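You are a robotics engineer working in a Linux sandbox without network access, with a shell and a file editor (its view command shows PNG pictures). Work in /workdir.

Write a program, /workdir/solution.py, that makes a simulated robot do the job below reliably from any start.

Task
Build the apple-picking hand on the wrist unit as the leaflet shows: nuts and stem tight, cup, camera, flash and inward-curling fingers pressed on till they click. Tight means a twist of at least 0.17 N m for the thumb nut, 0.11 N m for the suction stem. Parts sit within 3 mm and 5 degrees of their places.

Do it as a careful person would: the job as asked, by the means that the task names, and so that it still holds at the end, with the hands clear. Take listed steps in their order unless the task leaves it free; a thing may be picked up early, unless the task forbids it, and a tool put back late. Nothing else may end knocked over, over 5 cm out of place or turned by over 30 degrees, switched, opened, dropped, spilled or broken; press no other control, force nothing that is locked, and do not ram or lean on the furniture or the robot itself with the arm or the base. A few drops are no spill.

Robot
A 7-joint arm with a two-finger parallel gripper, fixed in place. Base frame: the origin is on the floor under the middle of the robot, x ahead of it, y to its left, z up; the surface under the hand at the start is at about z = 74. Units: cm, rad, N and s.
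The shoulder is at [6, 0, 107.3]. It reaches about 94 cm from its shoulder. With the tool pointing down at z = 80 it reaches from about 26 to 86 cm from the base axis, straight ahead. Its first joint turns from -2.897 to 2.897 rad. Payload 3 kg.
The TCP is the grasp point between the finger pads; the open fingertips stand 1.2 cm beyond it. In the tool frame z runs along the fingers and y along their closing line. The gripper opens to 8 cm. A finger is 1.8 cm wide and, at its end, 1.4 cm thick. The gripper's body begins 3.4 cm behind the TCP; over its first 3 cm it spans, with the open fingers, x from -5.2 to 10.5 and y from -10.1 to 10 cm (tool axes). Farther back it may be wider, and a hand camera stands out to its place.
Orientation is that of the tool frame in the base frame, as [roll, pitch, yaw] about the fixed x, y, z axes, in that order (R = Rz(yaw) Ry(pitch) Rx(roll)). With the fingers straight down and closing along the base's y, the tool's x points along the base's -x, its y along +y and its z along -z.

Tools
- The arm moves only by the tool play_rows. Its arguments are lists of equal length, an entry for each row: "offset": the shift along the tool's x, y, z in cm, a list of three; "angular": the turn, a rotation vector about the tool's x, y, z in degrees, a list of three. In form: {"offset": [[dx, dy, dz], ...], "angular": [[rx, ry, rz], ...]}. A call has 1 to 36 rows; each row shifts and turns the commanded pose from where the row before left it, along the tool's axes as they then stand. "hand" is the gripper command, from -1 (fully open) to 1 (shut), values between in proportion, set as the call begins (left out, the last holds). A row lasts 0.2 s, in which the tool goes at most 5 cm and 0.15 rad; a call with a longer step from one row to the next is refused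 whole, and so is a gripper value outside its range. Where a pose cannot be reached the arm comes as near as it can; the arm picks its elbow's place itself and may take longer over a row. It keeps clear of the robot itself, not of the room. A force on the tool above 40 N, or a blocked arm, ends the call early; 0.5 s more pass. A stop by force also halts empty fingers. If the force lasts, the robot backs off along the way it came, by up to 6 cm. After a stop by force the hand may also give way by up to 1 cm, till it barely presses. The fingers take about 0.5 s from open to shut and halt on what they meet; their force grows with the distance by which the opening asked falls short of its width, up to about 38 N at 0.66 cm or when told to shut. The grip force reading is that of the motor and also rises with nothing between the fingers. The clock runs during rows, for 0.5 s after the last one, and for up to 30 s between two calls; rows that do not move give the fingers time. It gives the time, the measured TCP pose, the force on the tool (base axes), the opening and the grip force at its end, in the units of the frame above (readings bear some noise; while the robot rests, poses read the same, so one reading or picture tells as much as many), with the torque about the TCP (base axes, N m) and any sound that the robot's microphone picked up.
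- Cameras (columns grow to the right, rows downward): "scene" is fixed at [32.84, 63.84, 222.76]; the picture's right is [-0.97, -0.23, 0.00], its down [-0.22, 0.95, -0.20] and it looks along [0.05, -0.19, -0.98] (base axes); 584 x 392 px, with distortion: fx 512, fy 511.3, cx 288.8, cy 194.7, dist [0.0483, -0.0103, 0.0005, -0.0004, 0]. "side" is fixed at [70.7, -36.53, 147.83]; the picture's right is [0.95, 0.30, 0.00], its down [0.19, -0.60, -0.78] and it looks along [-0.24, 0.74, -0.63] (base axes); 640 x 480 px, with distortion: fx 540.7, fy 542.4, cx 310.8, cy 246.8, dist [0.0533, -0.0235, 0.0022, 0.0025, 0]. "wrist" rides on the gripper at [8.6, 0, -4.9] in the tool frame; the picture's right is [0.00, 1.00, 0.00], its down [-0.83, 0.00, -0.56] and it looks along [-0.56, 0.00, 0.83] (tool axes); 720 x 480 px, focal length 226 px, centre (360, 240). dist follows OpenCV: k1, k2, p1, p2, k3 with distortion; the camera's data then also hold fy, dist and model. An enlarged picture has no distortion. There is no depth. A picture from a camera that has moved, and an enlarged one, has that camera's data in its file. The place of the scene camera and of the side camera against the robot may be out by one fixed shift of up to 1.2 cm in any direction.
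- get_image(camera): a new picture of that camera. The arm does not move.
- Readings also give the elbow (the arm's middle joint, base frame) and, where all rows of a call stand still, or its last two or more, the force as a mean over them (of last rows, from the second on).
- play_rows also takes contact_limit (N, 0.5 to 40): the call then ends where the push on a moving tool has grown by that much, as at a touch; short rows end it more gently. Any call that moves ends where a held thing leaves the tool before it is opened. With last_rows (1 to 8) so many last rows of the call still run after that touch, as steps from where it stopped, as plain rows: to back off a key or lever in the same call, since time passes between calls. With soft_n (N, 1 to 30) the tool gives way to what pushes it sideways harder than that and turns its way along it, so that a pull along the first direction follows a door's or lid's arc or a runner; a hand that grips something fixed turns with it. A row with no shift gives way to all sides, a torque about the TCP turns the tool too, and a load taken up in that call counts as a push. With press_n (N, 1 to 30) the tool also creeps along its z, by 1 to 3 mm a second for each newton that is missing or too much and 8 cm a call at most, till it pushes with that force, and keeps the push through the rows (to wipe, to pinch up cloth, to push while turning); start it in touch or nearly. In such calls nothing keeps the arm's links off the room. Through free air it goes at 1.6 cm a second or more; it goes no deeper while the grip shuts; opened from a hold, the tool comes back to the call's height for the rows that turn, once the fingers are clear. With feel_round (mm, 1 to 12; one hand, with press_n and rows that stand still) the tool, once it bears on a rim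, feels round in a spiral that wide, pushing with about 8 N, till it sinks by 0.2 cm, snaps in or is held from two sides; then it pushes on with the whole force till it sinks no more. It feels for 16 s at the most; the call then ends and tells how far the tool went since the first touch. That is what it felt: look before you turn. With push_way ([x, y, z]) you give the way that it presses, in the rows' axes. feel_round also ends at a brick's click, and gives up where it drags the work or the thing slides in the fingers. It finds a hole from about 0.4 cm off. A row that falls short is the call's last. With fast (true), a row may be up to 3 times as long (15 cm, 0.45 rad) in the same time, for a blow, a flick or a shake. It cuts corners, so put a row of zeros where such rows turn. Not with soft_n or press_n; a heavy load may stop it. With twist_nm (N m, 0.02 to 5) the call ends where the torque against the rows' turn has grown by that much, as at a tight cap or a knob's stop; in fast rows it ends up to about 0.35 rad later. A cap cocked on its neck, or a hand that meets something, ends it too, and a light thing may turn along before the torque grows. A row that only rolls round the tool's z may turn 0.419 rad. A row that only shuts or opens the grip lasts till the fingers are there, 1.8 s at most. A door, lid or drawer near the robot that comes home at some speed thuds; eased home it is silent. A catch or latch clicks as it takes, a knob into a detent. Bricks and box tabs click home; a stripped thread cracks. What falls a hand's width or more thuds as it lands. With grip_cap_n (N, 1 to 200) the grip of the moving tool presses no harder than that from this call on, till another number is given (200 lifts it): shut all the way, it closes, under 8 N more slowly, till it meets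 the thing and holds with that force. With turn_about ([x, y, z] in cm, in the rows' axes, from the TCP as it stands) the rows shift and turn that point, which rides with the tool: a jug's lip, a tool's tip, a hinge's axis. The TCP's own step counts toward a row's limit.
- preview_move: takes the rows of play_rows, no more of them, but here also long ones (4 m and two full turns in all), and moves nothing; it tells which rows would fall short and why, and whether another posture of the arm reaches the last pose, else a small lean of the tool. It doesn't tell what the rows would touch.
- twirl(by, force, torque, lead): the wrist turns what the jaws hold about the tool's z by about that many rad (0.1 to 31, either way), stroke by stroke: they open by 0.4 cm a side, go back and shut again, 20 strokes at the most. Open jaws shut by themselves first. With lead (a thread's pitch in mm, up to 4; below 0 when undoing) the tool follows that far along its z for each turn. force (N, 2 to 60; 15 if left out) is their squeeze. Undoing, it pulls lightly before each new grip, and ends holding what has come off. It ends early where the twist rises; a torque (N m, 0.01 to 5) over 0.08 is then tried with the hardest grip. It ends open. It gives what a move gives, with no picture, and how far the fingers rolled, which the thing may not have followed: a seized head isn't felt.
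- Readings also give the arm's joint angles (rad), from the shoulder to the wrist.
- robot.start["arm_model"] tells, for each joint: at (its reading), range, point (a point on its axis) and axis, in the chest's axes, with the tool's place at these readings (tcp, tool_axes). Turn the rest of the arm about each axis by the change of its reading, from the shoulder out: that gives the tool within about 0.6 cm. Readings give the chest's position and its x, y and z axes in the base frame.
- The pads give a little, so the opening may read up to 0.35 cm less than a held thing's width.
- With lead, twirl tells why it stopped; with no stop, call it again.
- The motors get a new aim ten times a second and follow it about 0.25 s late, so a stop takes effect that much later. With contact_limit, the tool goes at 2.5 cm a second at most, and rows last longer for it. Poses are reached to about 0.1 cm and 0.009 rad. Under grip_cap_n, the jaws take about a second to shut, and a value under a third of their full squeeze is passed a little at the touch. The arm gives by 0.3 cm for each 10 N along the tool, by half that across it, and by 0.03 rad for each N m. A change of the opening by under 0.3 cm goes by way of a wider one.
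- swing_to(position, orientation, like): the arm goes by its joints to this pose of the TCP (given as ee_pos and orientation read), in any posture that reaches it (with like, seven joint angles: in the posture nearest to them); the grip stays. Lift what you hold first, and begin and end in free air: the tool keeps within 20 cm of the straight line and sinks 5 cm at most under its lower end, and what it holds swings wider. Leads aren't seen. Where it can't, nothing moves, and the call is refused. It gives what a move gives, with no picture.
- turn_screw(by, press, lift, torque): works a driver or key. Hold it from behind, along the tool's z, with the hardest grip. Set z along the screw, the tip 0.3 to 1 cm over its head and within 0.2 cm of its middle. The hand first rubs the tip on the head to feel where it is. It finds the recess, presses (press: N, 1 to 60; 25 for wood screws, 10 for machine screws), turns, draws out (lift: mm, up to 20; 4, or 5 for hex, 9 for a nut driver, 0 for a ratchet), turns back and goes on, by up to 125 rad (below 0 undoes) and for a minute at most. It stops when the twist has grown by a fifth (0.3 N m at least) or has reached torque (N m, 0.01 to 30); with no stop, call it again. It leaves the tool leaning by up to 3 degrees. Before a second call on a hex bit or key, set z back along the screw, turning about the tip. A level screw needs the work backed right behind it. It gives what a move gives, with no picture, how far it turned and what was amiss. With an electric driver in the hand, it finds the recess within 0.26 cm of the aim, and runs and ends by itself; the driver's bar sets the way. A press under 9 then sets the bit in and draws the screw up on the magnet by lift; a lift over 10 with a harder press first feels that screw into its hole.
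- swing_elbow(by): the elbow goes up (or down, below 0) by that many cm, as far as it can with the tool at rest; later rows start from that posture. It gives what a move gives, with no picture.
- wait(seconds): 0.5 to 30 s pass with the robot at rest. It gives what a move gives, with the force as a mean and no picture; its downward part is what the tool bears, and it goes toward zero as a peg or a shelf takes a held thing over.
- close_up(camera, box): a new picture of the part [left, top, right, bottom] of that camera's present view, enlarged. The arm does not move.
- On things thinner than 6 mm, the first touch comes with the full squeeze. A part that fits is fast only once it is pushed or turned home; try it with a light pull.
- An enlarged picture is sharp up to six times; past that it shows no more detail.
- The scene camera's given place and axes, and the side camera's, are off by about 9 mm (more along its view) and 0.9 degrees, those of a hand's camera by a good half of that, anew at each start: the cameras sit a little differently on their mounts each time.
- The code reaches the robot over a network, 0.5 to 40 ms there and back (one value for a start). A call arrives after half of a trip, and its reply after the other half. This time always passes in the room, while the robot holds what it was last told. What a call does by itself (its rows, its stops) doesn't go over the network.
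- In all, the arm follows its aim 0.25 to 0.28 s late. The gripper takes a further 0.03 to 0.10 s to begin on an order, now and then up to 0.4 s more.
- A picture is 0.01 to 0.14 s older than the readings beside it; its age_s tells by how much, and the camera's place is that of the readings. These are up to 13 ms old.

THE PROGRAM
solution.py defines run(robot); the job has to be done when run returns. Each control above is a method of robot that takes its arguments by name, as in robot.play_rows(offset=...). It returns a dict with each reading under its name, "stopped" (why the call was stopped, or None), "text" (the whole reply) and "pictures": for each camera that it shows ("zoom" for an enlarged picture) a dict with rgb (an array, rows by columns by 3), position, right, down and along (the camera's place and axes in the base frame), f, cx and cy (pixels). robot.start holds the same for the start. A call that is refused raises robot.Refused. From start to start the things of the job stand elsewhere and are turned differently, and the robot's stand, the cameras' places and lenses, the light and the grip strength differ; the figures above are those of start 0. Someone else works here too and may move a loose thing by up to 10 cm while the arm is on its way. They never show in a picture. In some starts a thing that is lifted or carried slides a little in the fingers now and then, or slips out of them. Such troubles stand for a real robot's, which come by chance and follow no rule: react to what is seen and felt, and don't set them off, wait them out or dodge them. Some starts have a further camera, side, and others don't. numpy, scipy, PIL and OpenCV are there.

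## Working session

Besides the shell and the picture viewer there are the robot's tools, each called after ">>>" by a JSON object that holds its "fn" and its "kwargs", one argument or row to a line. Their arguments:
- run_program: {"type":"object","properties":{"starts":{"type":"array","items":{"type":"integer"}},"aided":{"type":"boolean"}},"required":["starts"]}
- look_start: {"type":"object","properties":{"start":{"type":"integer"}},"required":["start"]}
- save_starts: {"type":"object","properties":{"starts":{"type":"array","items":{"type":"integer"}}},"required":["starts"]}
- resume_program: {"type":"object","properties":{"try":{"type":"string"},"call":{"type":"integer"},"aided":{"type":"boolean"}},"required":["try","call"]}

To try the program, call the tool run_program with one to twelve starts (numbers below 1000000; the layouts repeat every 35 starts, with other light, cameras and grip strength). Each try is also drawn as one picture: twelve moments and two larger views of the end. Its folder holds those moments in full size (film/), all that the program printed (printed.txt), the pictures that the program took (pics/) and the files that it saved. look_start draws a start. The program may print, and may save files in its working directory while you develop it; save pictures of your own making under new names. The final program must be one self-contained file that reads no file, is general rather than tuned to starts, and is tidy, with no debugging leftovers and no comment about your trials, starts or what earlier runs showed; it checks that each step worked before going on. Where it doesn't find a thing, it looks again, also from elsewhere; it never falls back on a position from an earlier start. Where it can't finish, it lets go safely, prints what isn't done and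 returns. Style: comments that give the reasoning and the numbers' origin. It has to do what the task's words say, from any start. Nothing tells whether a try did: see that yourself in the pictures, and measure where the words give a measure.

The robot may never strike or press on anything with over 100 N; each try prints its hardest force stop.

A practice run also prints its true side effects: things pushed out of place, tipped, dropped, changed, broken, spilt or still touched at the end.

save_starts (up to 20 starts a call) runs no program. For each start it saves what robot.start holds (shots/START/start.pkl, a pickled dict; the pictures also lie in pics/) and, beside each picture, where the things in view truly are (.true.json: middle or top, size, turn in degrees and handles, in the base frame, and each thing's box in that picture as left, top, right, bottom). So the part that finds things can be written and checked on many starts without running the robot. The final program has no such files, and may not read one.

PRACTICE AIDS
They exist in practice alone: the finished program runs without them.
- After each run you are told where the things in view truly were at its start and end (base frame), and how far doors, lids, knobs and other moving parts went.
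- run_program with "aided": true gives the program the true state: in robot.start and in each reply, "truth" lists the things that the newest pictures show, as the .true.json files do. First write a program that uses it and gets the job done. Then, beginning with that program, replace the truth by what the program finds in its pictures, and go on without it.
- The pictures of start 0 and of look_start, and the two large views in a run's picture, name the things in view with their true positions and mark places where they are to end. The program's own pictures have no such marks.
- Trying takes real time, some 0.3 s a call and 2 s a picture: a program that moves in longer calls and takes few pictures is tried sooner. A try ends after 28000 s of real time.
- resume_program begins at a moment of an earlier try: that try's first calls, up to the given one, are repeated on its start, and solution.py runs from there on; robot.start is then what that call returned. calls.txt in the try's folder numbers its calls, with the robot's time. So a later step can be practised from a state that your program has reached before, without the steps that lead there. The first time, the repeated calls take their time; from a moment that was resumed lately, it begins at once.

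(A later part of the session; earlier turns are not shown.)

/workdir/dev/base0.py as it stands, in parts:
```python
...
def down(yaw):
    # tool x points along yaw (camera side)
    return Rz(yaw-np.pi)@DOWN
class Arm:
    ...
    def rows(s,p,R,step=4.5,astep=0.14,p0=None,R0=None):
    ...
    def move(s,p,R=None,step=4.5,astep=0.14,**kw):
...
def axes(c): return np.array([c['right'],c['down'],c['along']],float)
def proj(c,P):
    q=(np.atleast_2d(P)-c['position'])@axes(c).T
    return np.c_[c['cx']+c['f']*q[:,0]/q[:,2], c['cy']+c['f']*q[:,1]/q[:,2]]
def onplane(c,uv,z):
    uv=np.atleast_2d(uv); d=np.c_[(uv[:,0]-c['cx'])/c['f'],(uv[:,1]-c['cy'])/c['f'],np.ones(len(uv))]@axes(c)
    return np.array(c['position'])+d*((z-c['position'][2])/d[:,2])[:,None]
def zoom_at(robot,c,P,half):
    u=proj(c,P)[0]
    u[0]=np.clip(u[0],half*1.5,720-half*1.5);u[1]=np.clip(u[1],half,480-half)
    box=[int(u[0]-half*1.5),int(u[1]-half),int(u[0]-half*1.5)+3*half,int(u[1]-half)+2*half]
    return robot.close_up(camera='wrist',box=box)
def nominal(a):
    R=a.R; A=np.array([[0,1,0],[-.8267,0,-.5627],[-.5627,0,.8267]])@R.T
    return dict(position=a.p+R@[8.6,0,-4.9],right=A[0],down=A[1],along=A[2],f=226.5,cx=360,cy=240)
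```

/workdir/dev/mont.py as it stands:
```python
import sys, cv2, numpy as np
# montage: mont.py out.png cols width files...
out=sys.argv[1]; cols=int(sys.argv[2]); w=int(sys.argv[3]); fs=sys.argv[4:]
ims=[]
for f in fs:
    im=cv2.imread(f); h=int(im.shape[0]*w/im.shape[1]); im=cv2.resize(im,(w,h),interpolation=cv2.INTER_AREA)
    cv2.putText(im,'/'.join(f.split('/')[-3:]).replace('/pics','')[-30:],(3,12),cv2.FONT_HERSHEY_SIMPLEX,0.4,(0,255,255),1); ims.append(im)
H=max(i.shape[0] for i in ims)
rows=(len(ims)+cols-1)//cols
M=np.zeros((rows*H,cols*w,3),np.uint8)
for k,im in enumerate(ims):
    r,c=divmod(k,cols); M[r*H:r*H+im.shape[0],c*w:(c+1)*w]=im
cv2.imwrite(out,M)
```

View /workdir/pics/m1.png

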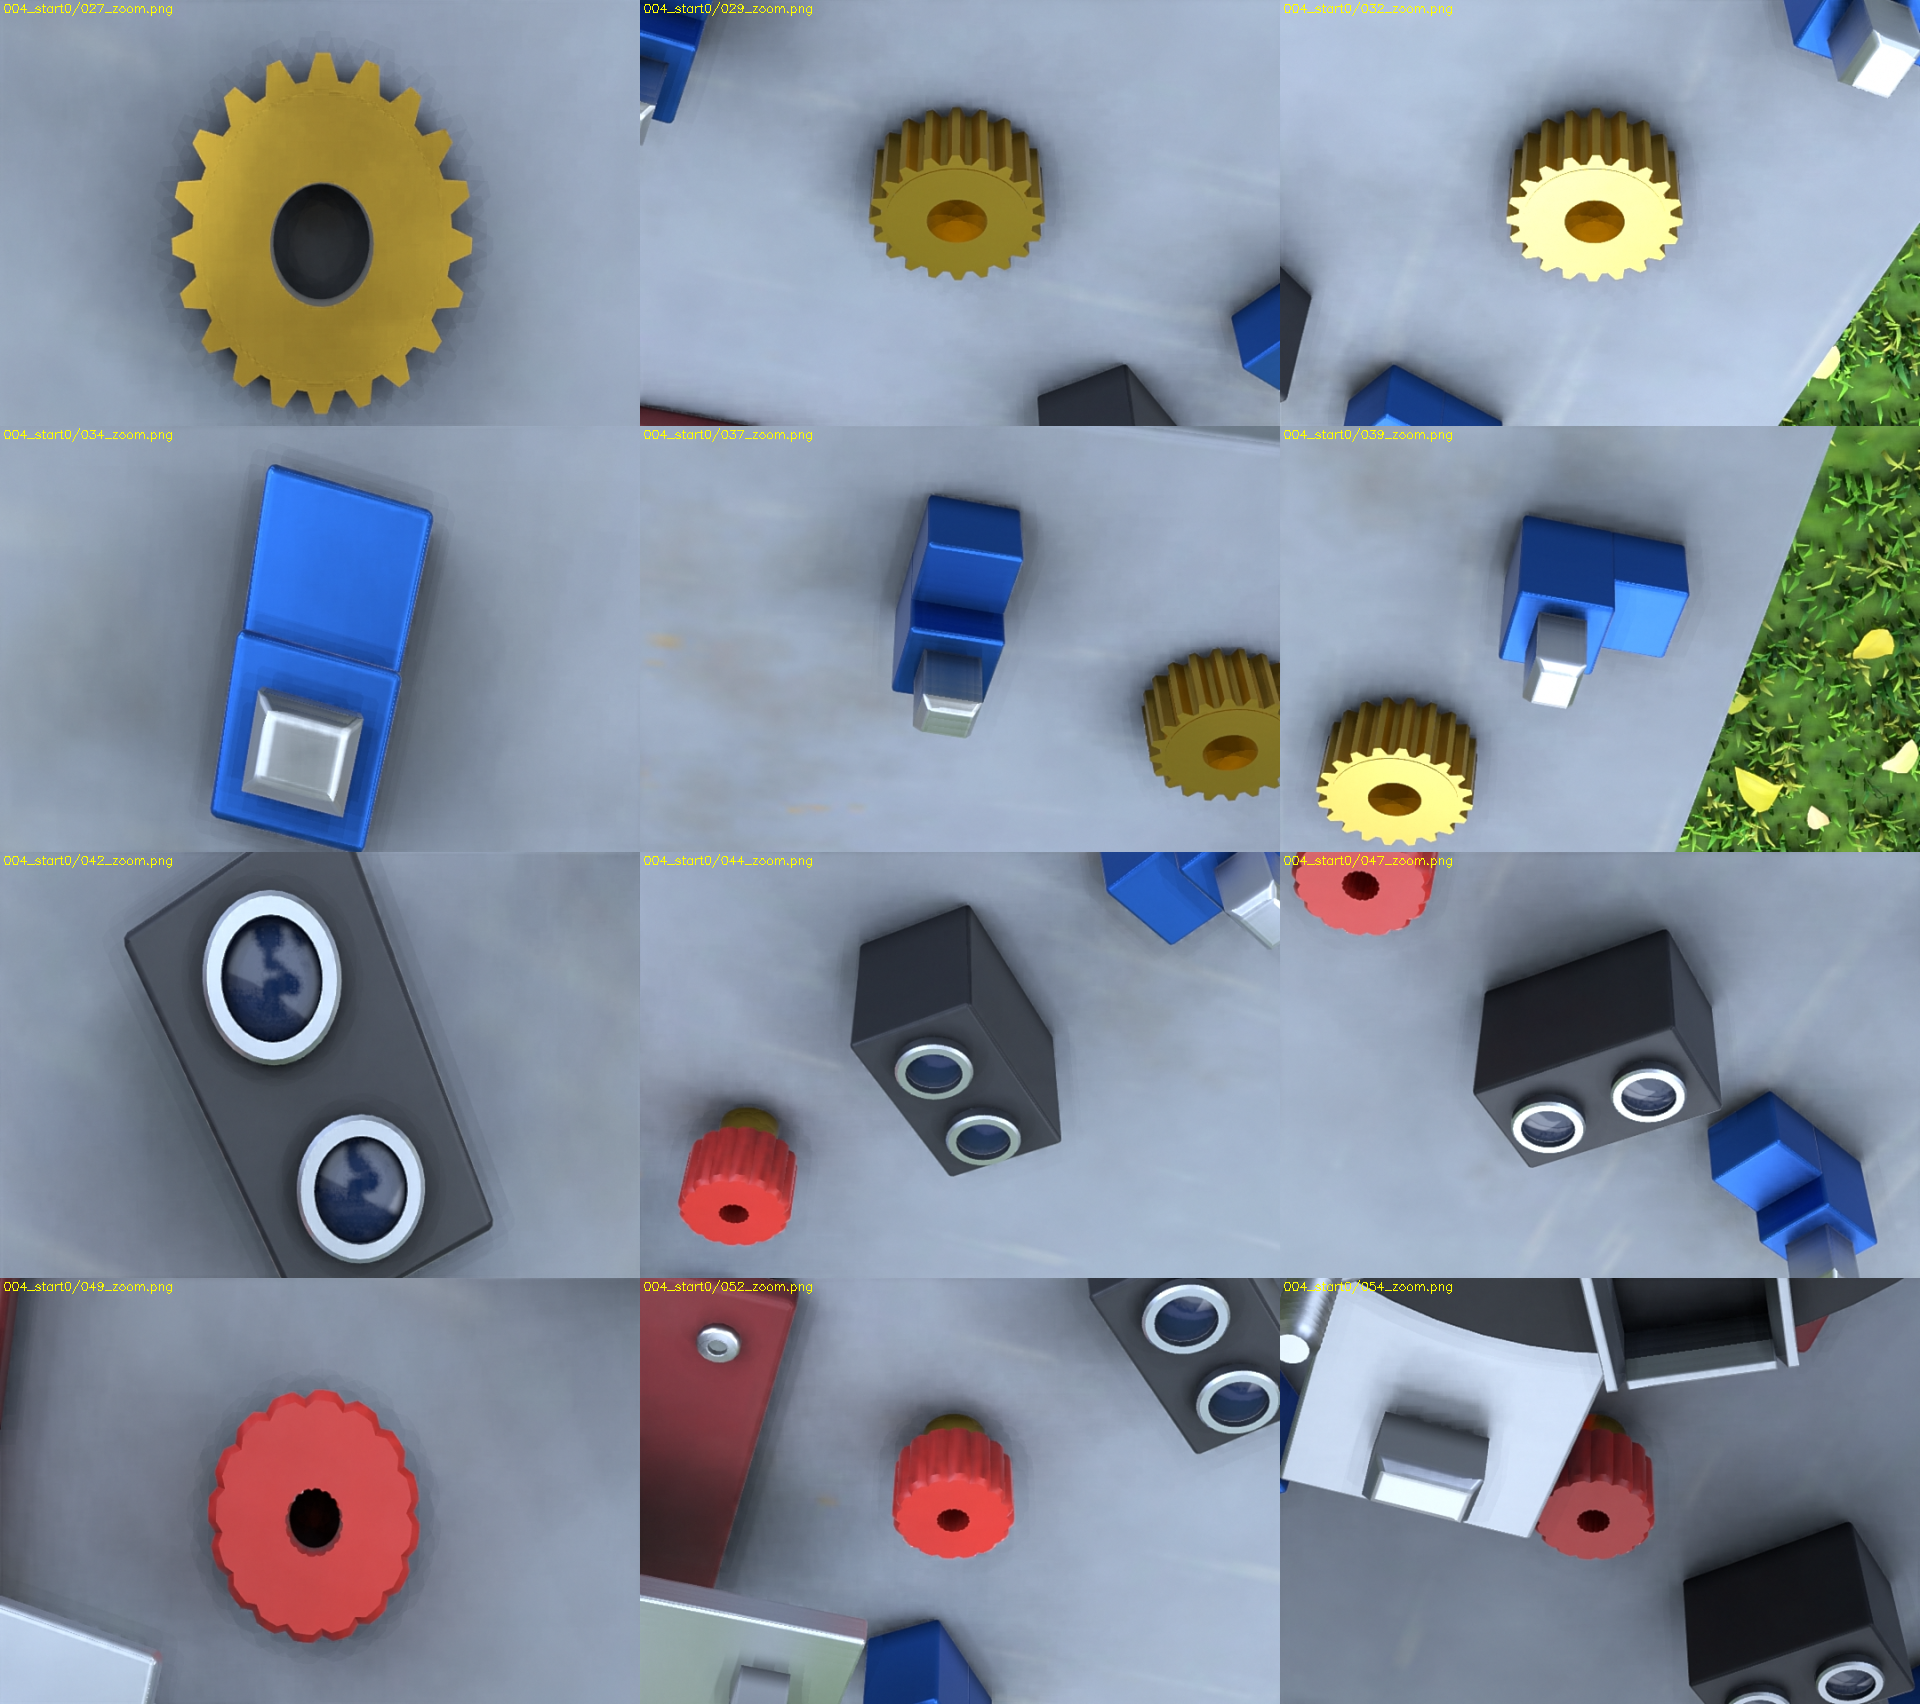

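View /workdir/pics/m2.png

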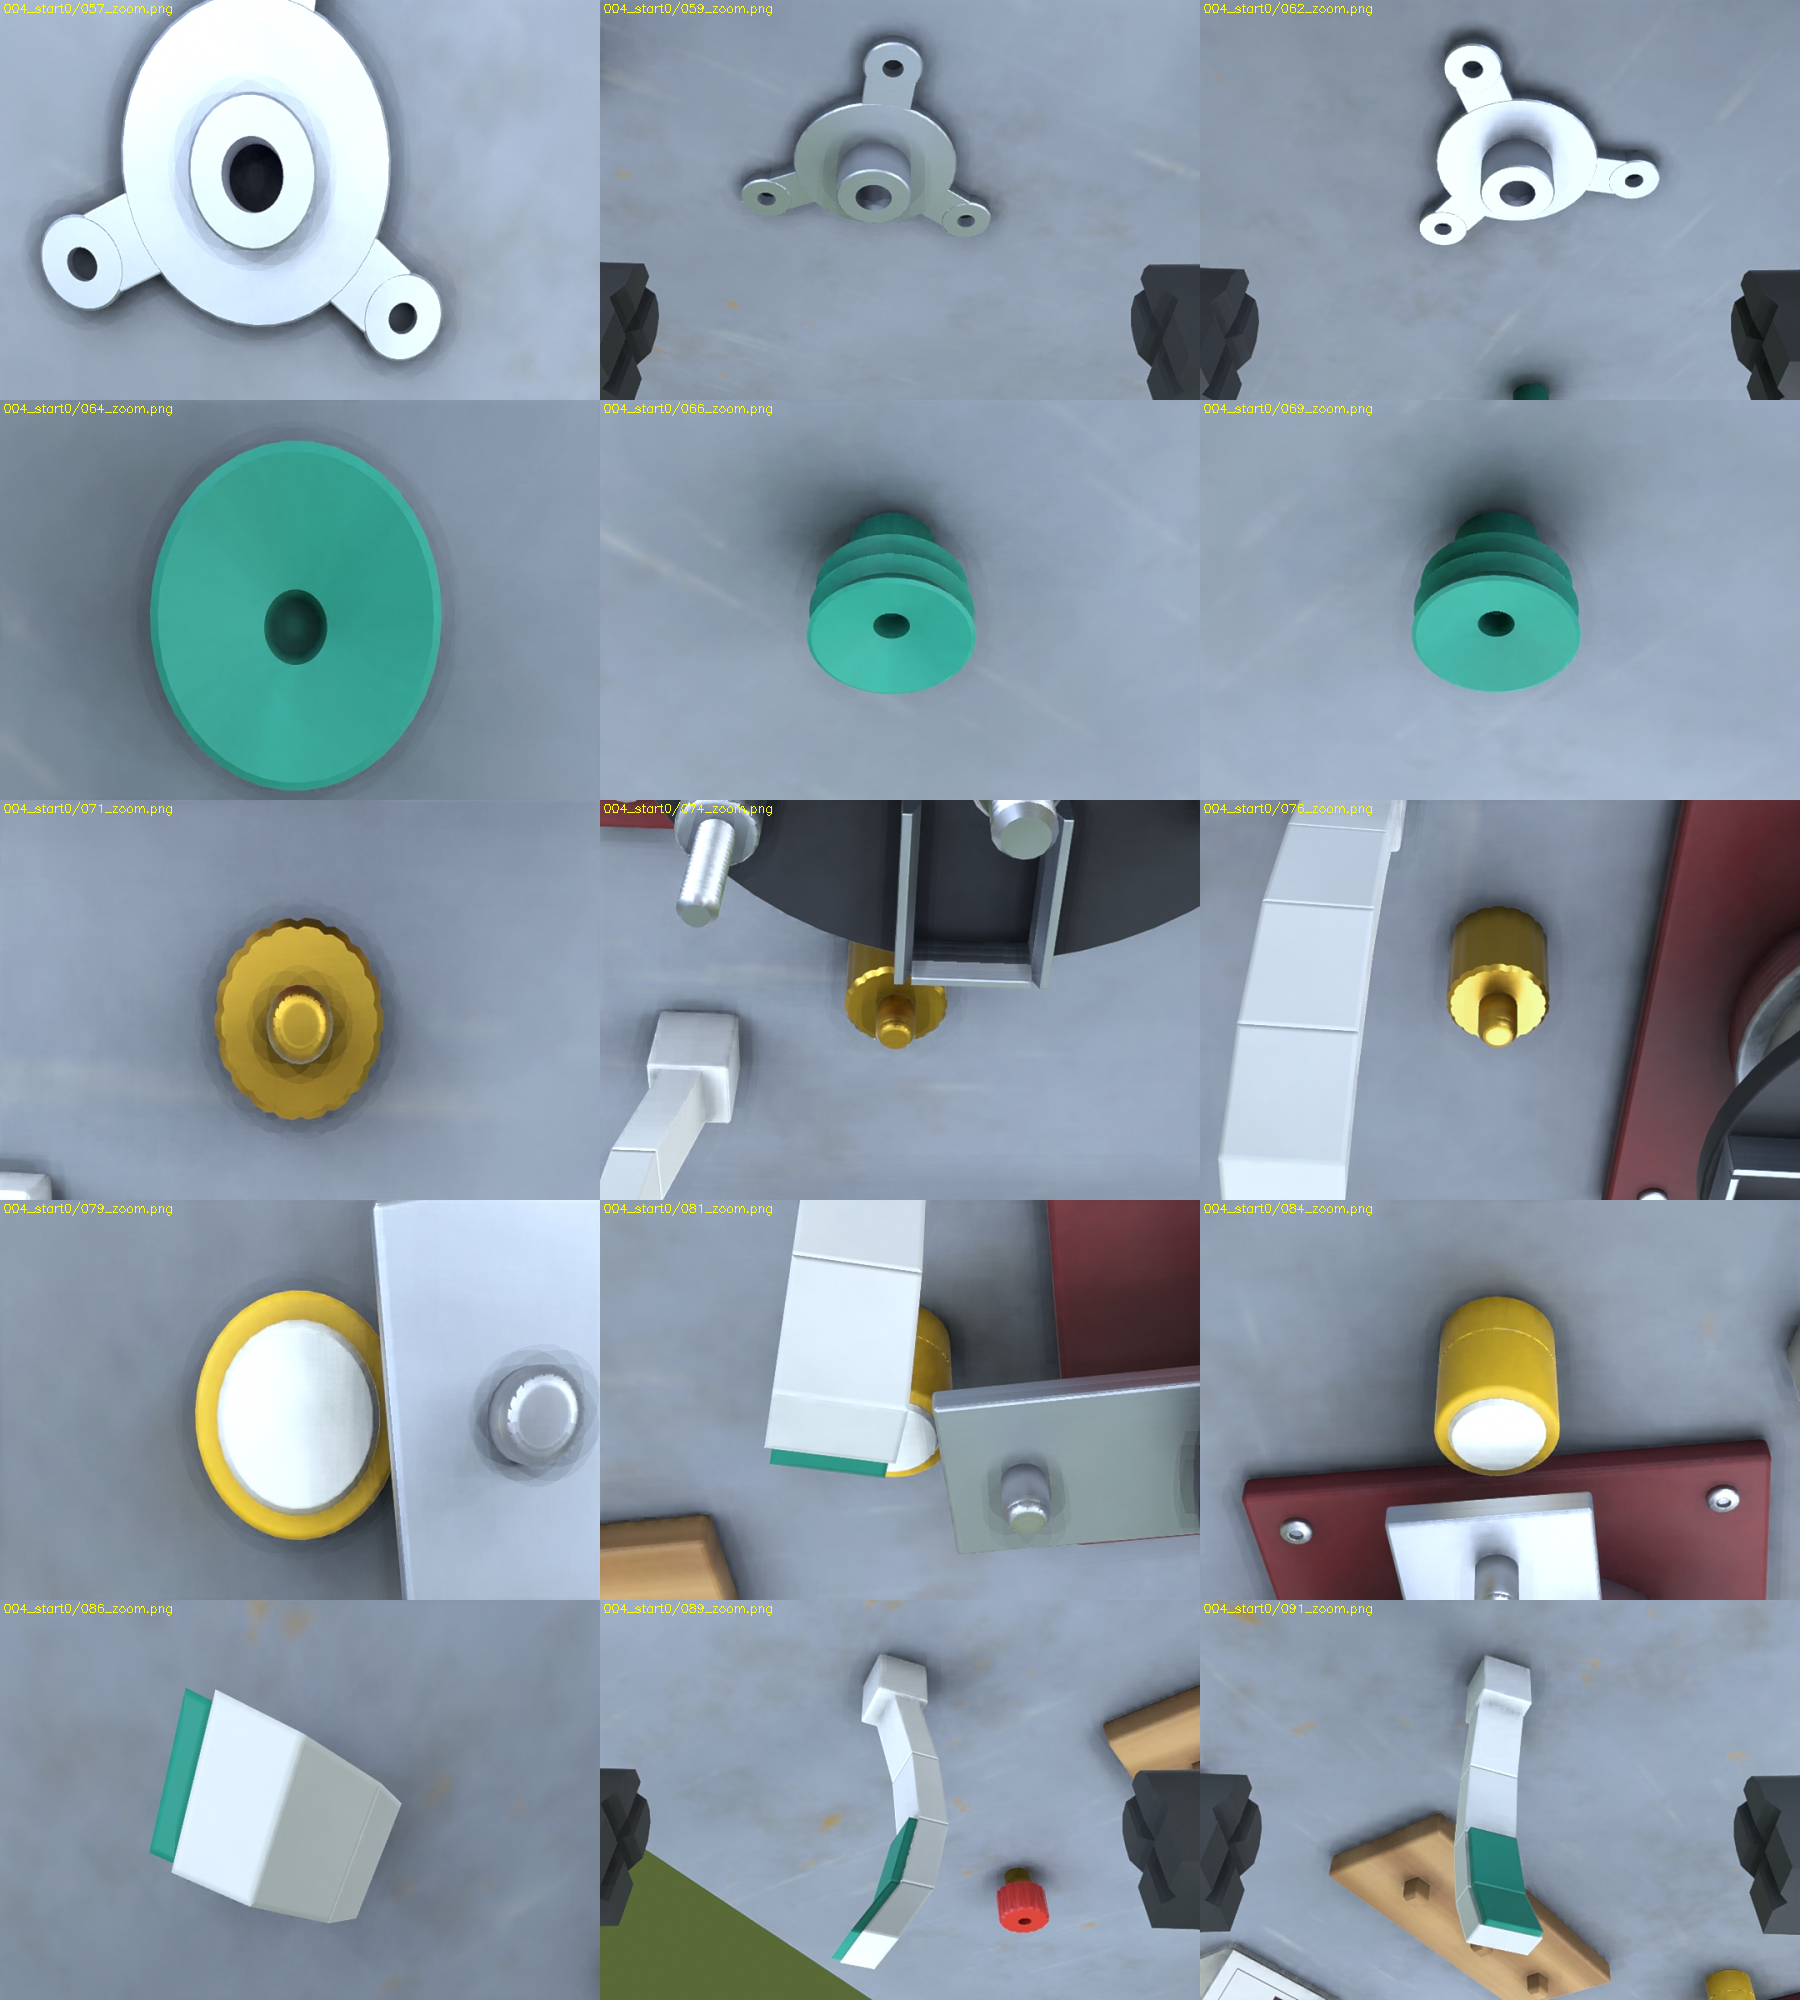

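```bash
cd /workdir; cat > dev/ba0.py <<'EOF'
import sys; sys.path.insert(0,'/workdir/dev')
from base0 import *
import json
from scipy.optimize import least_squares
D='runs/004_start0/pics/'
def cam(i):
    c=json.load(open(D+f'{i:03d}_zoom.json')); c['position']=np.array(c['position']); return c
k=720/640
obs={2:(0,0,{'sh':[(273,268)],'st':[(303,143),(172,273)],'sc':[(131,60),(412,240)]}),
5:(640,0,{'sh':[(947,247)],'st':[(843,163),(1062,186),(937,315)],'sc':[(797,184),(1123,101)]}),
9:(1280,0,{'sh':[(1631,255)],'st':[(1641,125),(1531,277),(1719,285)],'sc':[(1481,35),(1778,50),(1497,233)]}),
13:(640,426,{'sh':[(1037,740)],'st':[(851,614),(1226,619),(1022,843)]}),
16:(1280,426,{'sh':[(1625,783)],'st':[(1617,577),(1470,818),(1786,808)],'sc':[(1895,466),(1379,665)]}),
20:(0,852,{'sh':[(261,1199)],'st':[(81,1080),(444,1084)]}),
24:(640,852,{'sh':[(1015,990)],'st':[(845,1102),(1158,1124)],'sc':[(811,1173),(1148,1193)]})}
Z={'sh':83.5,'st':82.5,'sc':75}
pts=[];O=[]
for i,(ox,oy,d) in obs.items():
    c=cam(i)
    for t,l in d.items():
        for u in l:
            uv=(np.array(u)-[ox,oy])*k; P=onplane(c,uv,Z[t])[0]
            j=[j for j,(tt,Q) in enumerate(pts) if tt==t and np.linalg.norm(Q-P)<4]
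            if not j: pts.append((t,P)); j=[len(pts)-1]
            O.append((c,j[0],uv))
def corr(c,m):
    A=axes(c); d=dict(c); d['position']=c['position']+m[:3]@A
    A=Rot.from_rotvec(m[3:6]).as_matrix().T@A
    d['right'],d['down'],d['along']=A; return d
def res(x):
    m=x[:6];P=x[6:].reshape(-1,3)
    return np.r_[np.concatenate([proj(corr(c,m),P[j])[0]-uv for c,j,uv in O]),m[:3]/0.5,m[3:]/0.01]
x0=np.r_[np.zeros(6),np.concatenate([p for t,p in pts])]
s=least_squares(res,x0,loss='soft_l1')
print(np.round(s.x[:6],4),np.std(s.fun))
for (t,_),P in zip(pts,s.x[6:].reshape(-1,3)): print(t,np.round(P,2))
print(np.round(np.sqrt(np.diag(np.linalg.inv(s.jac.T@s.jac)))[:9],4))
EOF
python3 dev/ba0.py
```

```text
[ 0.0667 -0.322  -0.1488 -0.0075  0.0028 -0.0053] 1.1532150092978122
sh [44.41 44.68 84.05]
st [43.19 49.29 82.74]
st [41.03 41.31 82.69]
sc [35.31 45.71 74.28]
sc [53.59 43.64 74.31]
st [49.02 43.46 82.67]
sc [45.51 35.59 74.3 ]
sc [43.36 53.79 74.26]
[0.0374 0.3134 0.4523 0.0031 0.0017 0.0017 0.0167 0.0169 0.5481]
```

```bash
cd /workdir; cat > dev/geo.py <<'EOF'
import numpy as np, cv2
from scipy.spatial import ConvexHull
from scipy.spatial.transform import Rotation

def rot(v): return Rotation.from_rotvec(v).as_matrix()
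def rotvec(R): return Rotation.from_matrix(R).as_rotvec()
def unit(v): return v/np.maximum(np.linalg.norm(v,axis=-1,keepdims=True),1e-12)
def pose(p=(0,0,0),R=None,yaw=0.):
    T=np.eye(4); T[:3,:3]=rot([0,0,yaw]) if R is None else R; T[:3,3]=p; return T
def inv(T): return pose(-T[:3,:3].T@T[:3,3],T[:3,:3].T)
def apply(T,P): return np.asarray(P)@T[:3,:3].T+T[:3,3]
def box(x0,x1,y0,y1,z0,z1): return np.array([(x,y,z) for x in (x0,x1) for y in (y0,y1) for z in (z0,z1)],float)
def lathe(*rz,at=(0,0),n=24):
    a=np.arange(n)*2*np.pi/n; k=2/(1+np.cos(np.pi/n))
    return np.concatenate([np.c_[at[0]+k*r*np.cos(a),at[1]+k*r*np.sin(a),np.full(n,z)] for r,z in rz])
def cyl(r,z0,z1,**k): return lathe((r,z0),(r,z1),**k)

class Model:
    def __init__(s,solids,step=0.2):
        s.solids=solids
        planes=[];rows=[];base=0
        for k,(V,col) in enumerate(solids):
            h=ConvexHull(V); eq=h.equations
            planes.append(eq[np.unique(np.round(eq,5)+0.,axis=0,return_index=True)[1]])
            for i,(tri,nb) in enumerate(zip(h.simplices,h.neighbors)):
                for c,j in enumerate(nb):
                    if j>i and eq[i,:3]@eq[j,:3]<0.99999:
                        a,b=np.delete(tri,c)
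                        m=max(1,int(round(np.linalg.norm(V[a]-V[b])/step)))
                        for t in (np.arange(m)+.5)/m: rows.append((base+a,base+b,t,k,*eq[i,:3],*eq[j,:3]))
            base+=len(V)
        s.V=np.concatenate([V for V,c in solids])
        s.planes=np.concatenate(planes); s.first=np.cumsum([0]+[len(p) for p in planes[:-1]])
        r=np.array(rows); a,b,t=r[:,0].astype(int),r[:,1].astype(int),r[:,2:3]
        P=s.V[a]*(1-t)+s.V[b]*t; n1,n2=r[:,4:7],r[:,7:10]; k=r[:,3].astype(int)
        def buried(Q):
            d=s.depths(Q); d[np.arange(len(Q)),k]=1; return (d<0).any(1)
        e=0.004
        c=(n1*n2).sum(1)[:,None]
        u1,u2=unit(n1*c-n2),unit(n2*c-n1)   # along each face, away from the edge
        q1,q2,q3=buried(P+e*n1+3*e*u1),buried(P+e*n2+3*e*u2),buried(P+2*e*unit(n1+n2))
        keep=~((q1&q2)|((q1|q2)&~q3))
        s.a,s.b,s.t,s.k=a[keep],b[keep],t[keep],k[keep]
        s.P,s.n1,s.n2=P[keep],n1[keep],n2[keep]; s.T=unit(s.V[s.b]-s.V[s.a]); s.sharp=c[keep,0]<0.88
    def depths(s,Q):
        return np.maximum.reduceat(Q@s.planes[:,:3].T+s.planes[:,3],s.first,axis=1)
    def hides(s,Q,eye,gap=0.03):
        d=unit(eye-Q); h=(Q+gap*d)@s.planes[:,:3].T+s.planes[:,3]+0.004; w=d@s.planes[:,:3].T
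        t=-h/np.where(np.abs(w)<1e-9,1e-9,w)
        lo=np.maximum.reduceat(np.where(w<0,t,0),s.first,axis=1); hi=np.minimum.reduceat(np.where(w>=0,t,1e3),s.first,axis=1)
        return (np.maximum(lo,0)<hi).any(1)
    def seen(s,eye):
        d=eye-s.P; f1,f2=(d*s.n1).sum(1)>0,(d*s.n2).sum(1)>0
        i=np.flatnonzero(np.where(s.sharp,f1|f2,f1^f2))
        return i[~s.hides(s.P[i],eye)]

class View:
    def __init__(s,c,rgb,mount=None):
        s.given=pose(c['position'],Rotation.from_matrix(np.array([c['right'],c['down'],c['along']]).T).as_matrix())
        s.f,s.c=c['f'],np.array([c['cx'],c['cy']],float); s.rgb=rgb; s.set_mount(np.eye(4) if mount is None else mount)
        s.img=cv2.GaussianBlur(np.sqrt(rgb.astype(np.float32)+10),(0,0),0.8)
    def set_mount(s,m): s.T=s.given@m; s.eye=s.T[:3,3]
    def project(s,P):
        q=(P-s.eye)@s.T[:3,:3]; return s.c+s.f*q[...,:2]/np.maximum(q[...,2:],0.1)
    def profiles(s,uv,nrm,L):
        d=np.arange(-L-1,L+2,dtype=float); tan=nrm[:,::-1]*[1,-1]
        acc=0
        for k in (-1.5,0,1.5):
            g=(uv[:,None]+k*tan[:,None]+d[None,:,None]*nrm[:,None]).astype(np.float32)
            acc=acc+cv2.remap(s.img,g[...,0],g[...,1],cv2.INTER_LINEAR,borderMode=cv2.BORDER_REPLICATE)/3
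        return np.linalg.norm(acc[:,2:]-acc[:,:-2],axis=2)/2

def peaks(g,L,floor=0.06):
    """sub-pixel local maxima: offsets and strengths"""
    a,b,c=g[:,:-2],g[:,1:-1],g[:,2:]
    ok=(b>=a)&(b>c)&(b>floor)
    off=np.arange(-L+1,L)+np.where(ok,0.5*(a-c)/np.minimum(a-2*b+c,-1e-9),0)
    return off,np.where(ok,b*b/(b*b+0.25**2)*(0.5+0.5*b/np.maximum(g.max(1,keepdims=True),1e-6)),0)
EOF
cat > dev/shapefit.py <<'EOF'
import sys; sys.path.insert(0,'/workdir/dev')
from geo import *
import json
def load(run,i,kind='zoom',mount=None):
    f=f'/workdir/runs/{run}/pics/{i:03d}_{kind}'
    return View(json.load(open(f+'.json')),cv2.imread(f+'.png')[...,::-1].copy(),mount)
def M6(m): return pose(m[:3],rot(m[3:6]))
def shapefit(build,par,free,views,Ls=(14,8,5,4),step=0.12,prior=0.3,occ=(),verbose=True):
    """par: dict with x,y,z,yaw, m0..m5 and shape values"""
    par=dict(par)
    def T_of(p): return pose((p['x'],p['y'],p['z']),rot([0,0,p['yaw']])@rot([p.get('rx',0),0,0])@rot([0,p.get('ry',0),0]))
    def pts(p,M,i):
        V=np.concatenate([v for v,c in build(p)]); return apply(T_of(p),V[M.a[i]]*(1-M.t[i])+V[M.b[i]]*M.t[i])
    def setm(p):
        for v in views:
            v.set_mount(M6(np.array([p[f'm{k}'] for k in range(6)])))
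            if not hasattr(v,'f0'): v.f0=v.f; v.c0=v.c.copy()
            v.f=v.f0*(1+p.get('df',0)); v.c=v.c0+np.array([p.get('dcx',0),p.get('dcy',0)])
    for L in Ls:
        M=Model(build(par),step); T=T_of(par); setm(par); sel=[]
        for v in views:
            i=M.seen(apply(inv(T),v.eye)); P=apply(T,M.P[i]); uv=v.project(P)
            ok=(uv>L).all(1)&(uv<np.array(v.rgb.shape[1::-1])-L).all(1)
            for Mo,To in occ: ok&=~Mo.hides(apply(inv(To),P),apply(inv(To),v.eye))
            i,P,uv=i[ok],P[ok],uv[ok]
            if len(i)<3: continue
            t=unit(v.project(P+0.01*M.T[i]@T[:3,:3].T)-uv); n=t[:,::-1]*[1,-1]
            sel.append((v,i,uv,n,peaks(v.profiles(uv,n,L),L)))
        J=[]
        for k in free:
            p=dict(par); p[k]=p.get(k,0)+1e-4; setm(p); Pa=pts(p,M,np.arange(len(M.P)))
            J.append(np.concatenate([((v.project(Pa[i])-uv)*n).sum(1) for v,i,uv,n,pk in sel])/1e-4)
        J=np.array(J).T; off=np.concatenate([s[4][0] for s in sel]); st=np.concatenate([s[4][1] for s in sel])
        x=np.zeros(len(free))
        for sg in np.geomspace(L/2,max(0.8,L/6),12):
            d=off-(J@x)[:,None]; w=st*np.exp(-d*d/2/sg/sg); W=w.sum(1); tgt=(w*off).sum(1)/np.maximum(W,1e-9); c=W/(W+0.2)
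            H=(J*c[:,None]).T@J/sg**2+np.eye(len(free))/prior**2*30
            x=np.linalg.solve(H,(J*c[:,None]).T@tgt/sg**2)
        for k,d in zip(free,x): par[k]=par.get(k,0)+d
    r=tgt-J@x
    if verbose:
        sd=np.sqrt(np.diag(np.linalg.inv(H)))*3
        print('inl %.2f rms %.2f n %d'%(c.mean(),np.sqrt((c*r*r).sum()/c.sum()),len(c)),' '.join(f'{k}={par[k]:.3f}({s:.3f})' if abs(par[k])>0.05 else f'{k}={par[k]:.4f}({s:.4f})' for k,s in zip(free,sd)))
    setm(par)
    return par,Model(build(par),step),T_of(par)
def overlay(views,objs,out,cols=3,w=640):
    ims=[]
    for v in views:
        im=v.rgb[...,::-1].copy()
        for M,T in objs:
            i=M.seen(apply(inv(T),v.eye))
            for u in v.project(apply(T,M.P[i])):
                if abs(u).max()<2000: cv2.circle(im,(int(round(u[0]*16)),int(round(u[1]*16))),14,(255,0,255),-1,cv2.LINE_AA,4)
        ims.append(cv2.resize(im,(w,w*im.shape[0]//im.shape[1]),interpolation=cv2.INTER_AREA))
    while len(ims)%cols: ims.append(ims[0]*0)
    cv2.imwrite(out,np.vstack([np.hstack(ims[r:r+cols]) for r in range(0,len(ims),cols)]))
EOF
cat dev/base0.py > solution.py; cat >> solution.py <<'EOF'
def run(robot):
    a=Arm(robot); log=[]
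    def shot(tag,P,half):
        r=zoom_at(robot,nominal(a),P,half); print(tag)
    def goto(P,az,hd,h,tilt):
        # camera at horizontal distance hd, height h, bearing az from P; tool leaning away by tilt
        x=np.array([np.cos(az),np.sin(az),0])
        R=down(az)@Rot.from_euler('y',-tilt).as_matrix()
        p=np.array(P)+x*hd; p[2]=h; p=p-R@[8.6,0,-4.9]
        a.move(p,R)
    rad=np.radians
    U=[44.4,44.7,80]
    goto(U,rad(225),18,103,rad(20)); shot('unit',U,72)
    goto(U,rad(225),23,95,rad(40)); shot('unit',U,90)
    goto(U,rad(225),10,105,rad(0)); 
    goto(U,rad(135),24,95,rad(40)); shot('unit',U,72)
    goto(U,rad(135),24,86,rad(45)); shot('unit',U,72); shot('unit',[44.4,44.7,82],40)
    goto(U,rad(135),2,102,rad(0))
    goto(U,rad(135),0,102,rad(-25)); shot('unit',U,110)
    goto(U,rad(225),0,102,rad(0));
    goto(U,rad(315),24,105,rad(10));
    goto(U,rad(315),24,97,rad(40)); shot('unit',U,72)
    # finger from the side and the back
    F=[73,13.1,79.4]
    goto(F,rad(260),20,100,rad(10))
    goto(F,rad(260),22,86,rad(45)); shot('finger',F,70)
    goto(F,rad(170),22,100,rad(20))
    goto(F,rad(170),22,87,rad(45)); shot('finger',F,70)
    goto(F,rad(170),22,100,rad(0))
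    a.move([55,10,100],down(rad(200)))
    # the hand itself
    sc=robot.start['pictures']['side']
    def side(half,P=None):
        u=proj(sc,a.p+[0,0,5] if P is None else P)[0]; robot.close_up(camera='side',box=[int(u[0]-half*4/3),int(u[1]-half),int(u[0]+half*4/3),int(u[1]+half)])
    for az in (197,107,287):
        if az==287: a.move([55,10,104],down(rad(200)))
        R=Rot.from_rotvec(np.array([0.9526,0.3043,0])*rad(-35)).as_matrix()@down(rad(az))
        a.move([58,10,104],R); side(135,a.p-a.R[:,2]*7); side(60,a.p)
        print('HAND',a.p,a.r['orientation'])
    a.move([55,10,104],down(rad(200)))
    for h in (-1,0.5,1):
        a.r=robot.play_rows(offset=[[0,0,0]]*4,angular=[[0,0,0]]*4,hand=h); print(h,a.r['grip_width'],a.r['finger_force'])
        robot.close_up(camera='wrist',box=[210,260,510,460])
EOF
```

```text
(no output)
```

>>> {"fn": "run_program", "kwargs": {
  "starts": [0]
}}

```text
start 0: the program ran to its end; ended at 52 s after 42 calls; force stops 0; side effects: none; picture: runs/005_start0/film.png
truly, at the start (base frame, cm): drive gear middle [26.1, 38.5, 74.8], turned 39.0 degrees; knuckle block middle [28.6, 31.1, 75.9], turned 41.0 degrees; knuckle block middle [37.2, 57.7, 75.9], turned -95.0 degrees; knuckle block middle [20.4, 46.1, 75.9], turned -158.0 degrees; three-armed cover middle [27.4, 67.7, 75.1], turned -146.0 degrees; thumb nut middle [32.8, 50.7, 75.2], turned -135.0 degrees; thumb nut middle [85.8, 22.4, 75.2], turned -144.0 degrees; thumb nut middle [44.7, 25.0, 75.2], turned 26.0 degrees; suction stem middle [53.0, 51.3, 75.6], turned -21.0 degrees; suction cup middle [11.0, 70.5, 75.4], turned -45.0 degrees; fruit camera middle [26.6, 48.6, 75.6], turned 4.0 degrees; flash head middle [53.2, 35.5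, 75.6], turned 58.0 degrees; curved finger middle [46.9, 30.1, 79.4], turned -153.0 degrees; curved finger middle [73.0, 13.1, 79.4], turned 80.0 degrees; curved finger middle [58.9, 50.1, 79.4], turned -46.0 degrees
truly, at the end (base frame, cm): drive gear middle [26.1, 38.5, 74.8], turned 39.0 degrees; knuckle block middle [28.6, 31.1, 75.9], turned 41.0 degrees; knuckle block middle [37.2, 57.7, 75.9], turned -95.0 degrees; knuckle block middle [20.4, 46.1, 75.9], turned -158.0 degrees; three-armed cover middle [27.4, 67.7, 75.1], turned -146.0 degrees; thumb nut middle [32.8, 50.7, 75.2], turned -135.0 degrees; thumb nut middle [85.8, 22.4, 75.2], turned -144.0 degrees; thumb nut middle [44.7, 25.0, 75.2], turned 26.0 degrees; suction stem middle [53.0, 51.3, 75.6], turned -21.0 degrees; suction cup middle [11.0, 70.5, 75.4], turned -45.0 degrees; fruit camera middle [26.6, 48.6, 75.6], turned 4.0 degrees; flash head middle [53.2, 35.5, 75.6], turned 58.0 degrees; curved finger middle [46.9, 30.1, 79.4], turned -153.0 degrees; curved finger middle [73.0, 13.1, 79.4], turned 80.0 degrees; curved finger middle [58.9, 50.1, 79.4], turned -46.0 degrees; peg board middle [70.0, 31.1, 75.1], turned -45.0 degrees
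 err [-0.051 -0.011 -0.1  ] [0.0004 0.0004 0.0072] F [0.1, 0.0, 1.1] w 8.0 None t 17.1 q [1.269, 0.534, -0.496, 1.655, 0.286, 1.026, -0.11]
move [ 54.78  34.32 101.67] err [-0.17   0.03   0.042] [0.0014 0.0064 0.001 ] F [-1.1, 0.6, 0.5] w 8.0 None t 20.1 q [0.89, 0.229, -0.34, 1.923, 0.286, 1.066, -1.95]
move [54.49 34.61 98.77] err [-0.005 -0.025  0.046] [-0.0017 -0.0056 -0.0009] F [-0.6, -0.7, 0.3] w 8.0 None t 21.5 q [0.717, 0.387, -0.323, 1.813, 0.777, 1.356, -2.286]
unit
move [71.15  2.58 96.67] err [-0.155 -0.082 -0.028] [ 0.0029  0.0081 -0.0052] F [0.4, -0.1, -0.2] w 8.0 None t 23.9 q [0.59, 0.499, -0.677, 1.78, 0.574, 1.018, -1.731]
move [70.84  0.84 88.62] err [ 0.063 -0.015  0.154] [-0.0115 -0.0057  0.0029] F [0.4, 0.8, -0.1] w 8.0 None t 25.5 q [0.187, 0.62, -0.401, 1.785, 1.169, 1.159, -2.278]
finger
move [60.94 15.23 98.34] err [ 0.067 -0.016 -0.147] [ 0.0028 -0.0035 -0.0058] F [-0.5, -0.3, 0.0] w 8.0 None t 28.5 q [1.522, 0.222, -1.225, 2.337, 0.098, 0.417, 0.435]
move [60.74 15.26 89.62] err [ 0.055 -0.103  0.064] [0.0052 0.0025 0.0006] F [-0.2, 0.3, 0.6] w 8.0 None t 30.0 q [1.307, 0.583, -0.902, 2.508, 0.243, -0.356, 0.553]
finger
move [59.8  15.43 95.1 ] err [-0.114  0.043  0.06 ] [-0.005  -0.0022  0.0049] F [0.3, -0.2, -0.1] w 8.0 None t 31.8 q [1.086, 0.269, -0.822, 2.157, 0.262, 0.817, 0.271]
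move [ 55.  10. 100.] err [ 0.19  0.02 -0.07] [ 0.0023 -0.0045 -0.0015] F [0.1, 0.1, 0.3] w 8.0 None t 33.2 q [1.063, -0.073, -0.857, 2.325, -0.073, 0.86, -0.094]
move [ 58.  10. 104.] err [-0.08 -0.04  0.05] [ 0.0031  0.0011 -0.0003] F [-0.4, -0.6, 0.4] w 8.0 None t 34.9 q [1.07, 0.012, -0.707, 2.185, -0.686, 1.098, 0.436]
HAND [ 57.92   9.96 104.05] [-2.534, 0.007, -2.843]
move [ 58.  10. 104.] err [ 0.01  0.05 -0.03] [-0.0052  0.0062 -0.003 ] F [0.2, 0.3, -0.2] w 8.0 None t 38.1 q [1.033, 0.023, -0.667, 2.176, -0.682, 1.105, 2.004]
HAND [ 58.01  10.05 103.97] [3.142, 0.614, 1.867]
move [ 55.  10. 104.] err [ 0.05  0.1  -0.05] [ 0.0077 -0.0046  0.0065] F [0.3, 0.8, 0.3] w 8.0 None t 41.4 q [1.379, -0.26, -1.134, 2.274, -0.274, 0.99, 0.051]
move [ 58.  10. 104.] err [-0.08 -0.08  0.02] [-0.0053  0.0064 -0.0025] F [0.3, -0.3, 0.1] w 8.0 None t 44.4 q [1.473, 0.03, -1.112, 2.182, -0.67, 1.096, -1.147]
HAND [ 57.92   9.92 104.02] [3.141, -0.614, -1.274]
move [ 55.  10. 104.] err [-0.02 -0.01  0.02] [-0.0001 -0.0043 -0.0015] F [-0.1, -0.1, 0.4] w 8.0 None t 47.5 q [1.372, -0.26, -1.127, 2.272, -0.283, 0.997, 0.066]
-1 8.0 0.0
0.5 2.02 0.0
1 0.0 29.7
```

```bash
cd /workdir; ls runs/005*/pics | grep png | tr '\n' ' '; python3 dev/mont.py pics/m1.png 3 640 $(ls runs/005*/pics/*zoom.png | sed -n '1,8p');  python3 dev/mont.py pics/m2.png 3 640 $(ls runs/005*/pics/*zoom.png | sed -n '9,17p')
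```

```text
000_scene.png 000_side.png 000_wrist.png 002_zoom.png 004_zoom.png 008_zoom.png 010_zoom.png 011_zoom.png 015_zoom.png 020_zoom.png 024_zoom.png 027_zoom.png 032_zoom.png 033_zoom.png 036_zoom.png 037_zoom.png 041_zoom.png 042_zoom.png 045_zoom.png 048_zoom.png 050_zoom.png 
```

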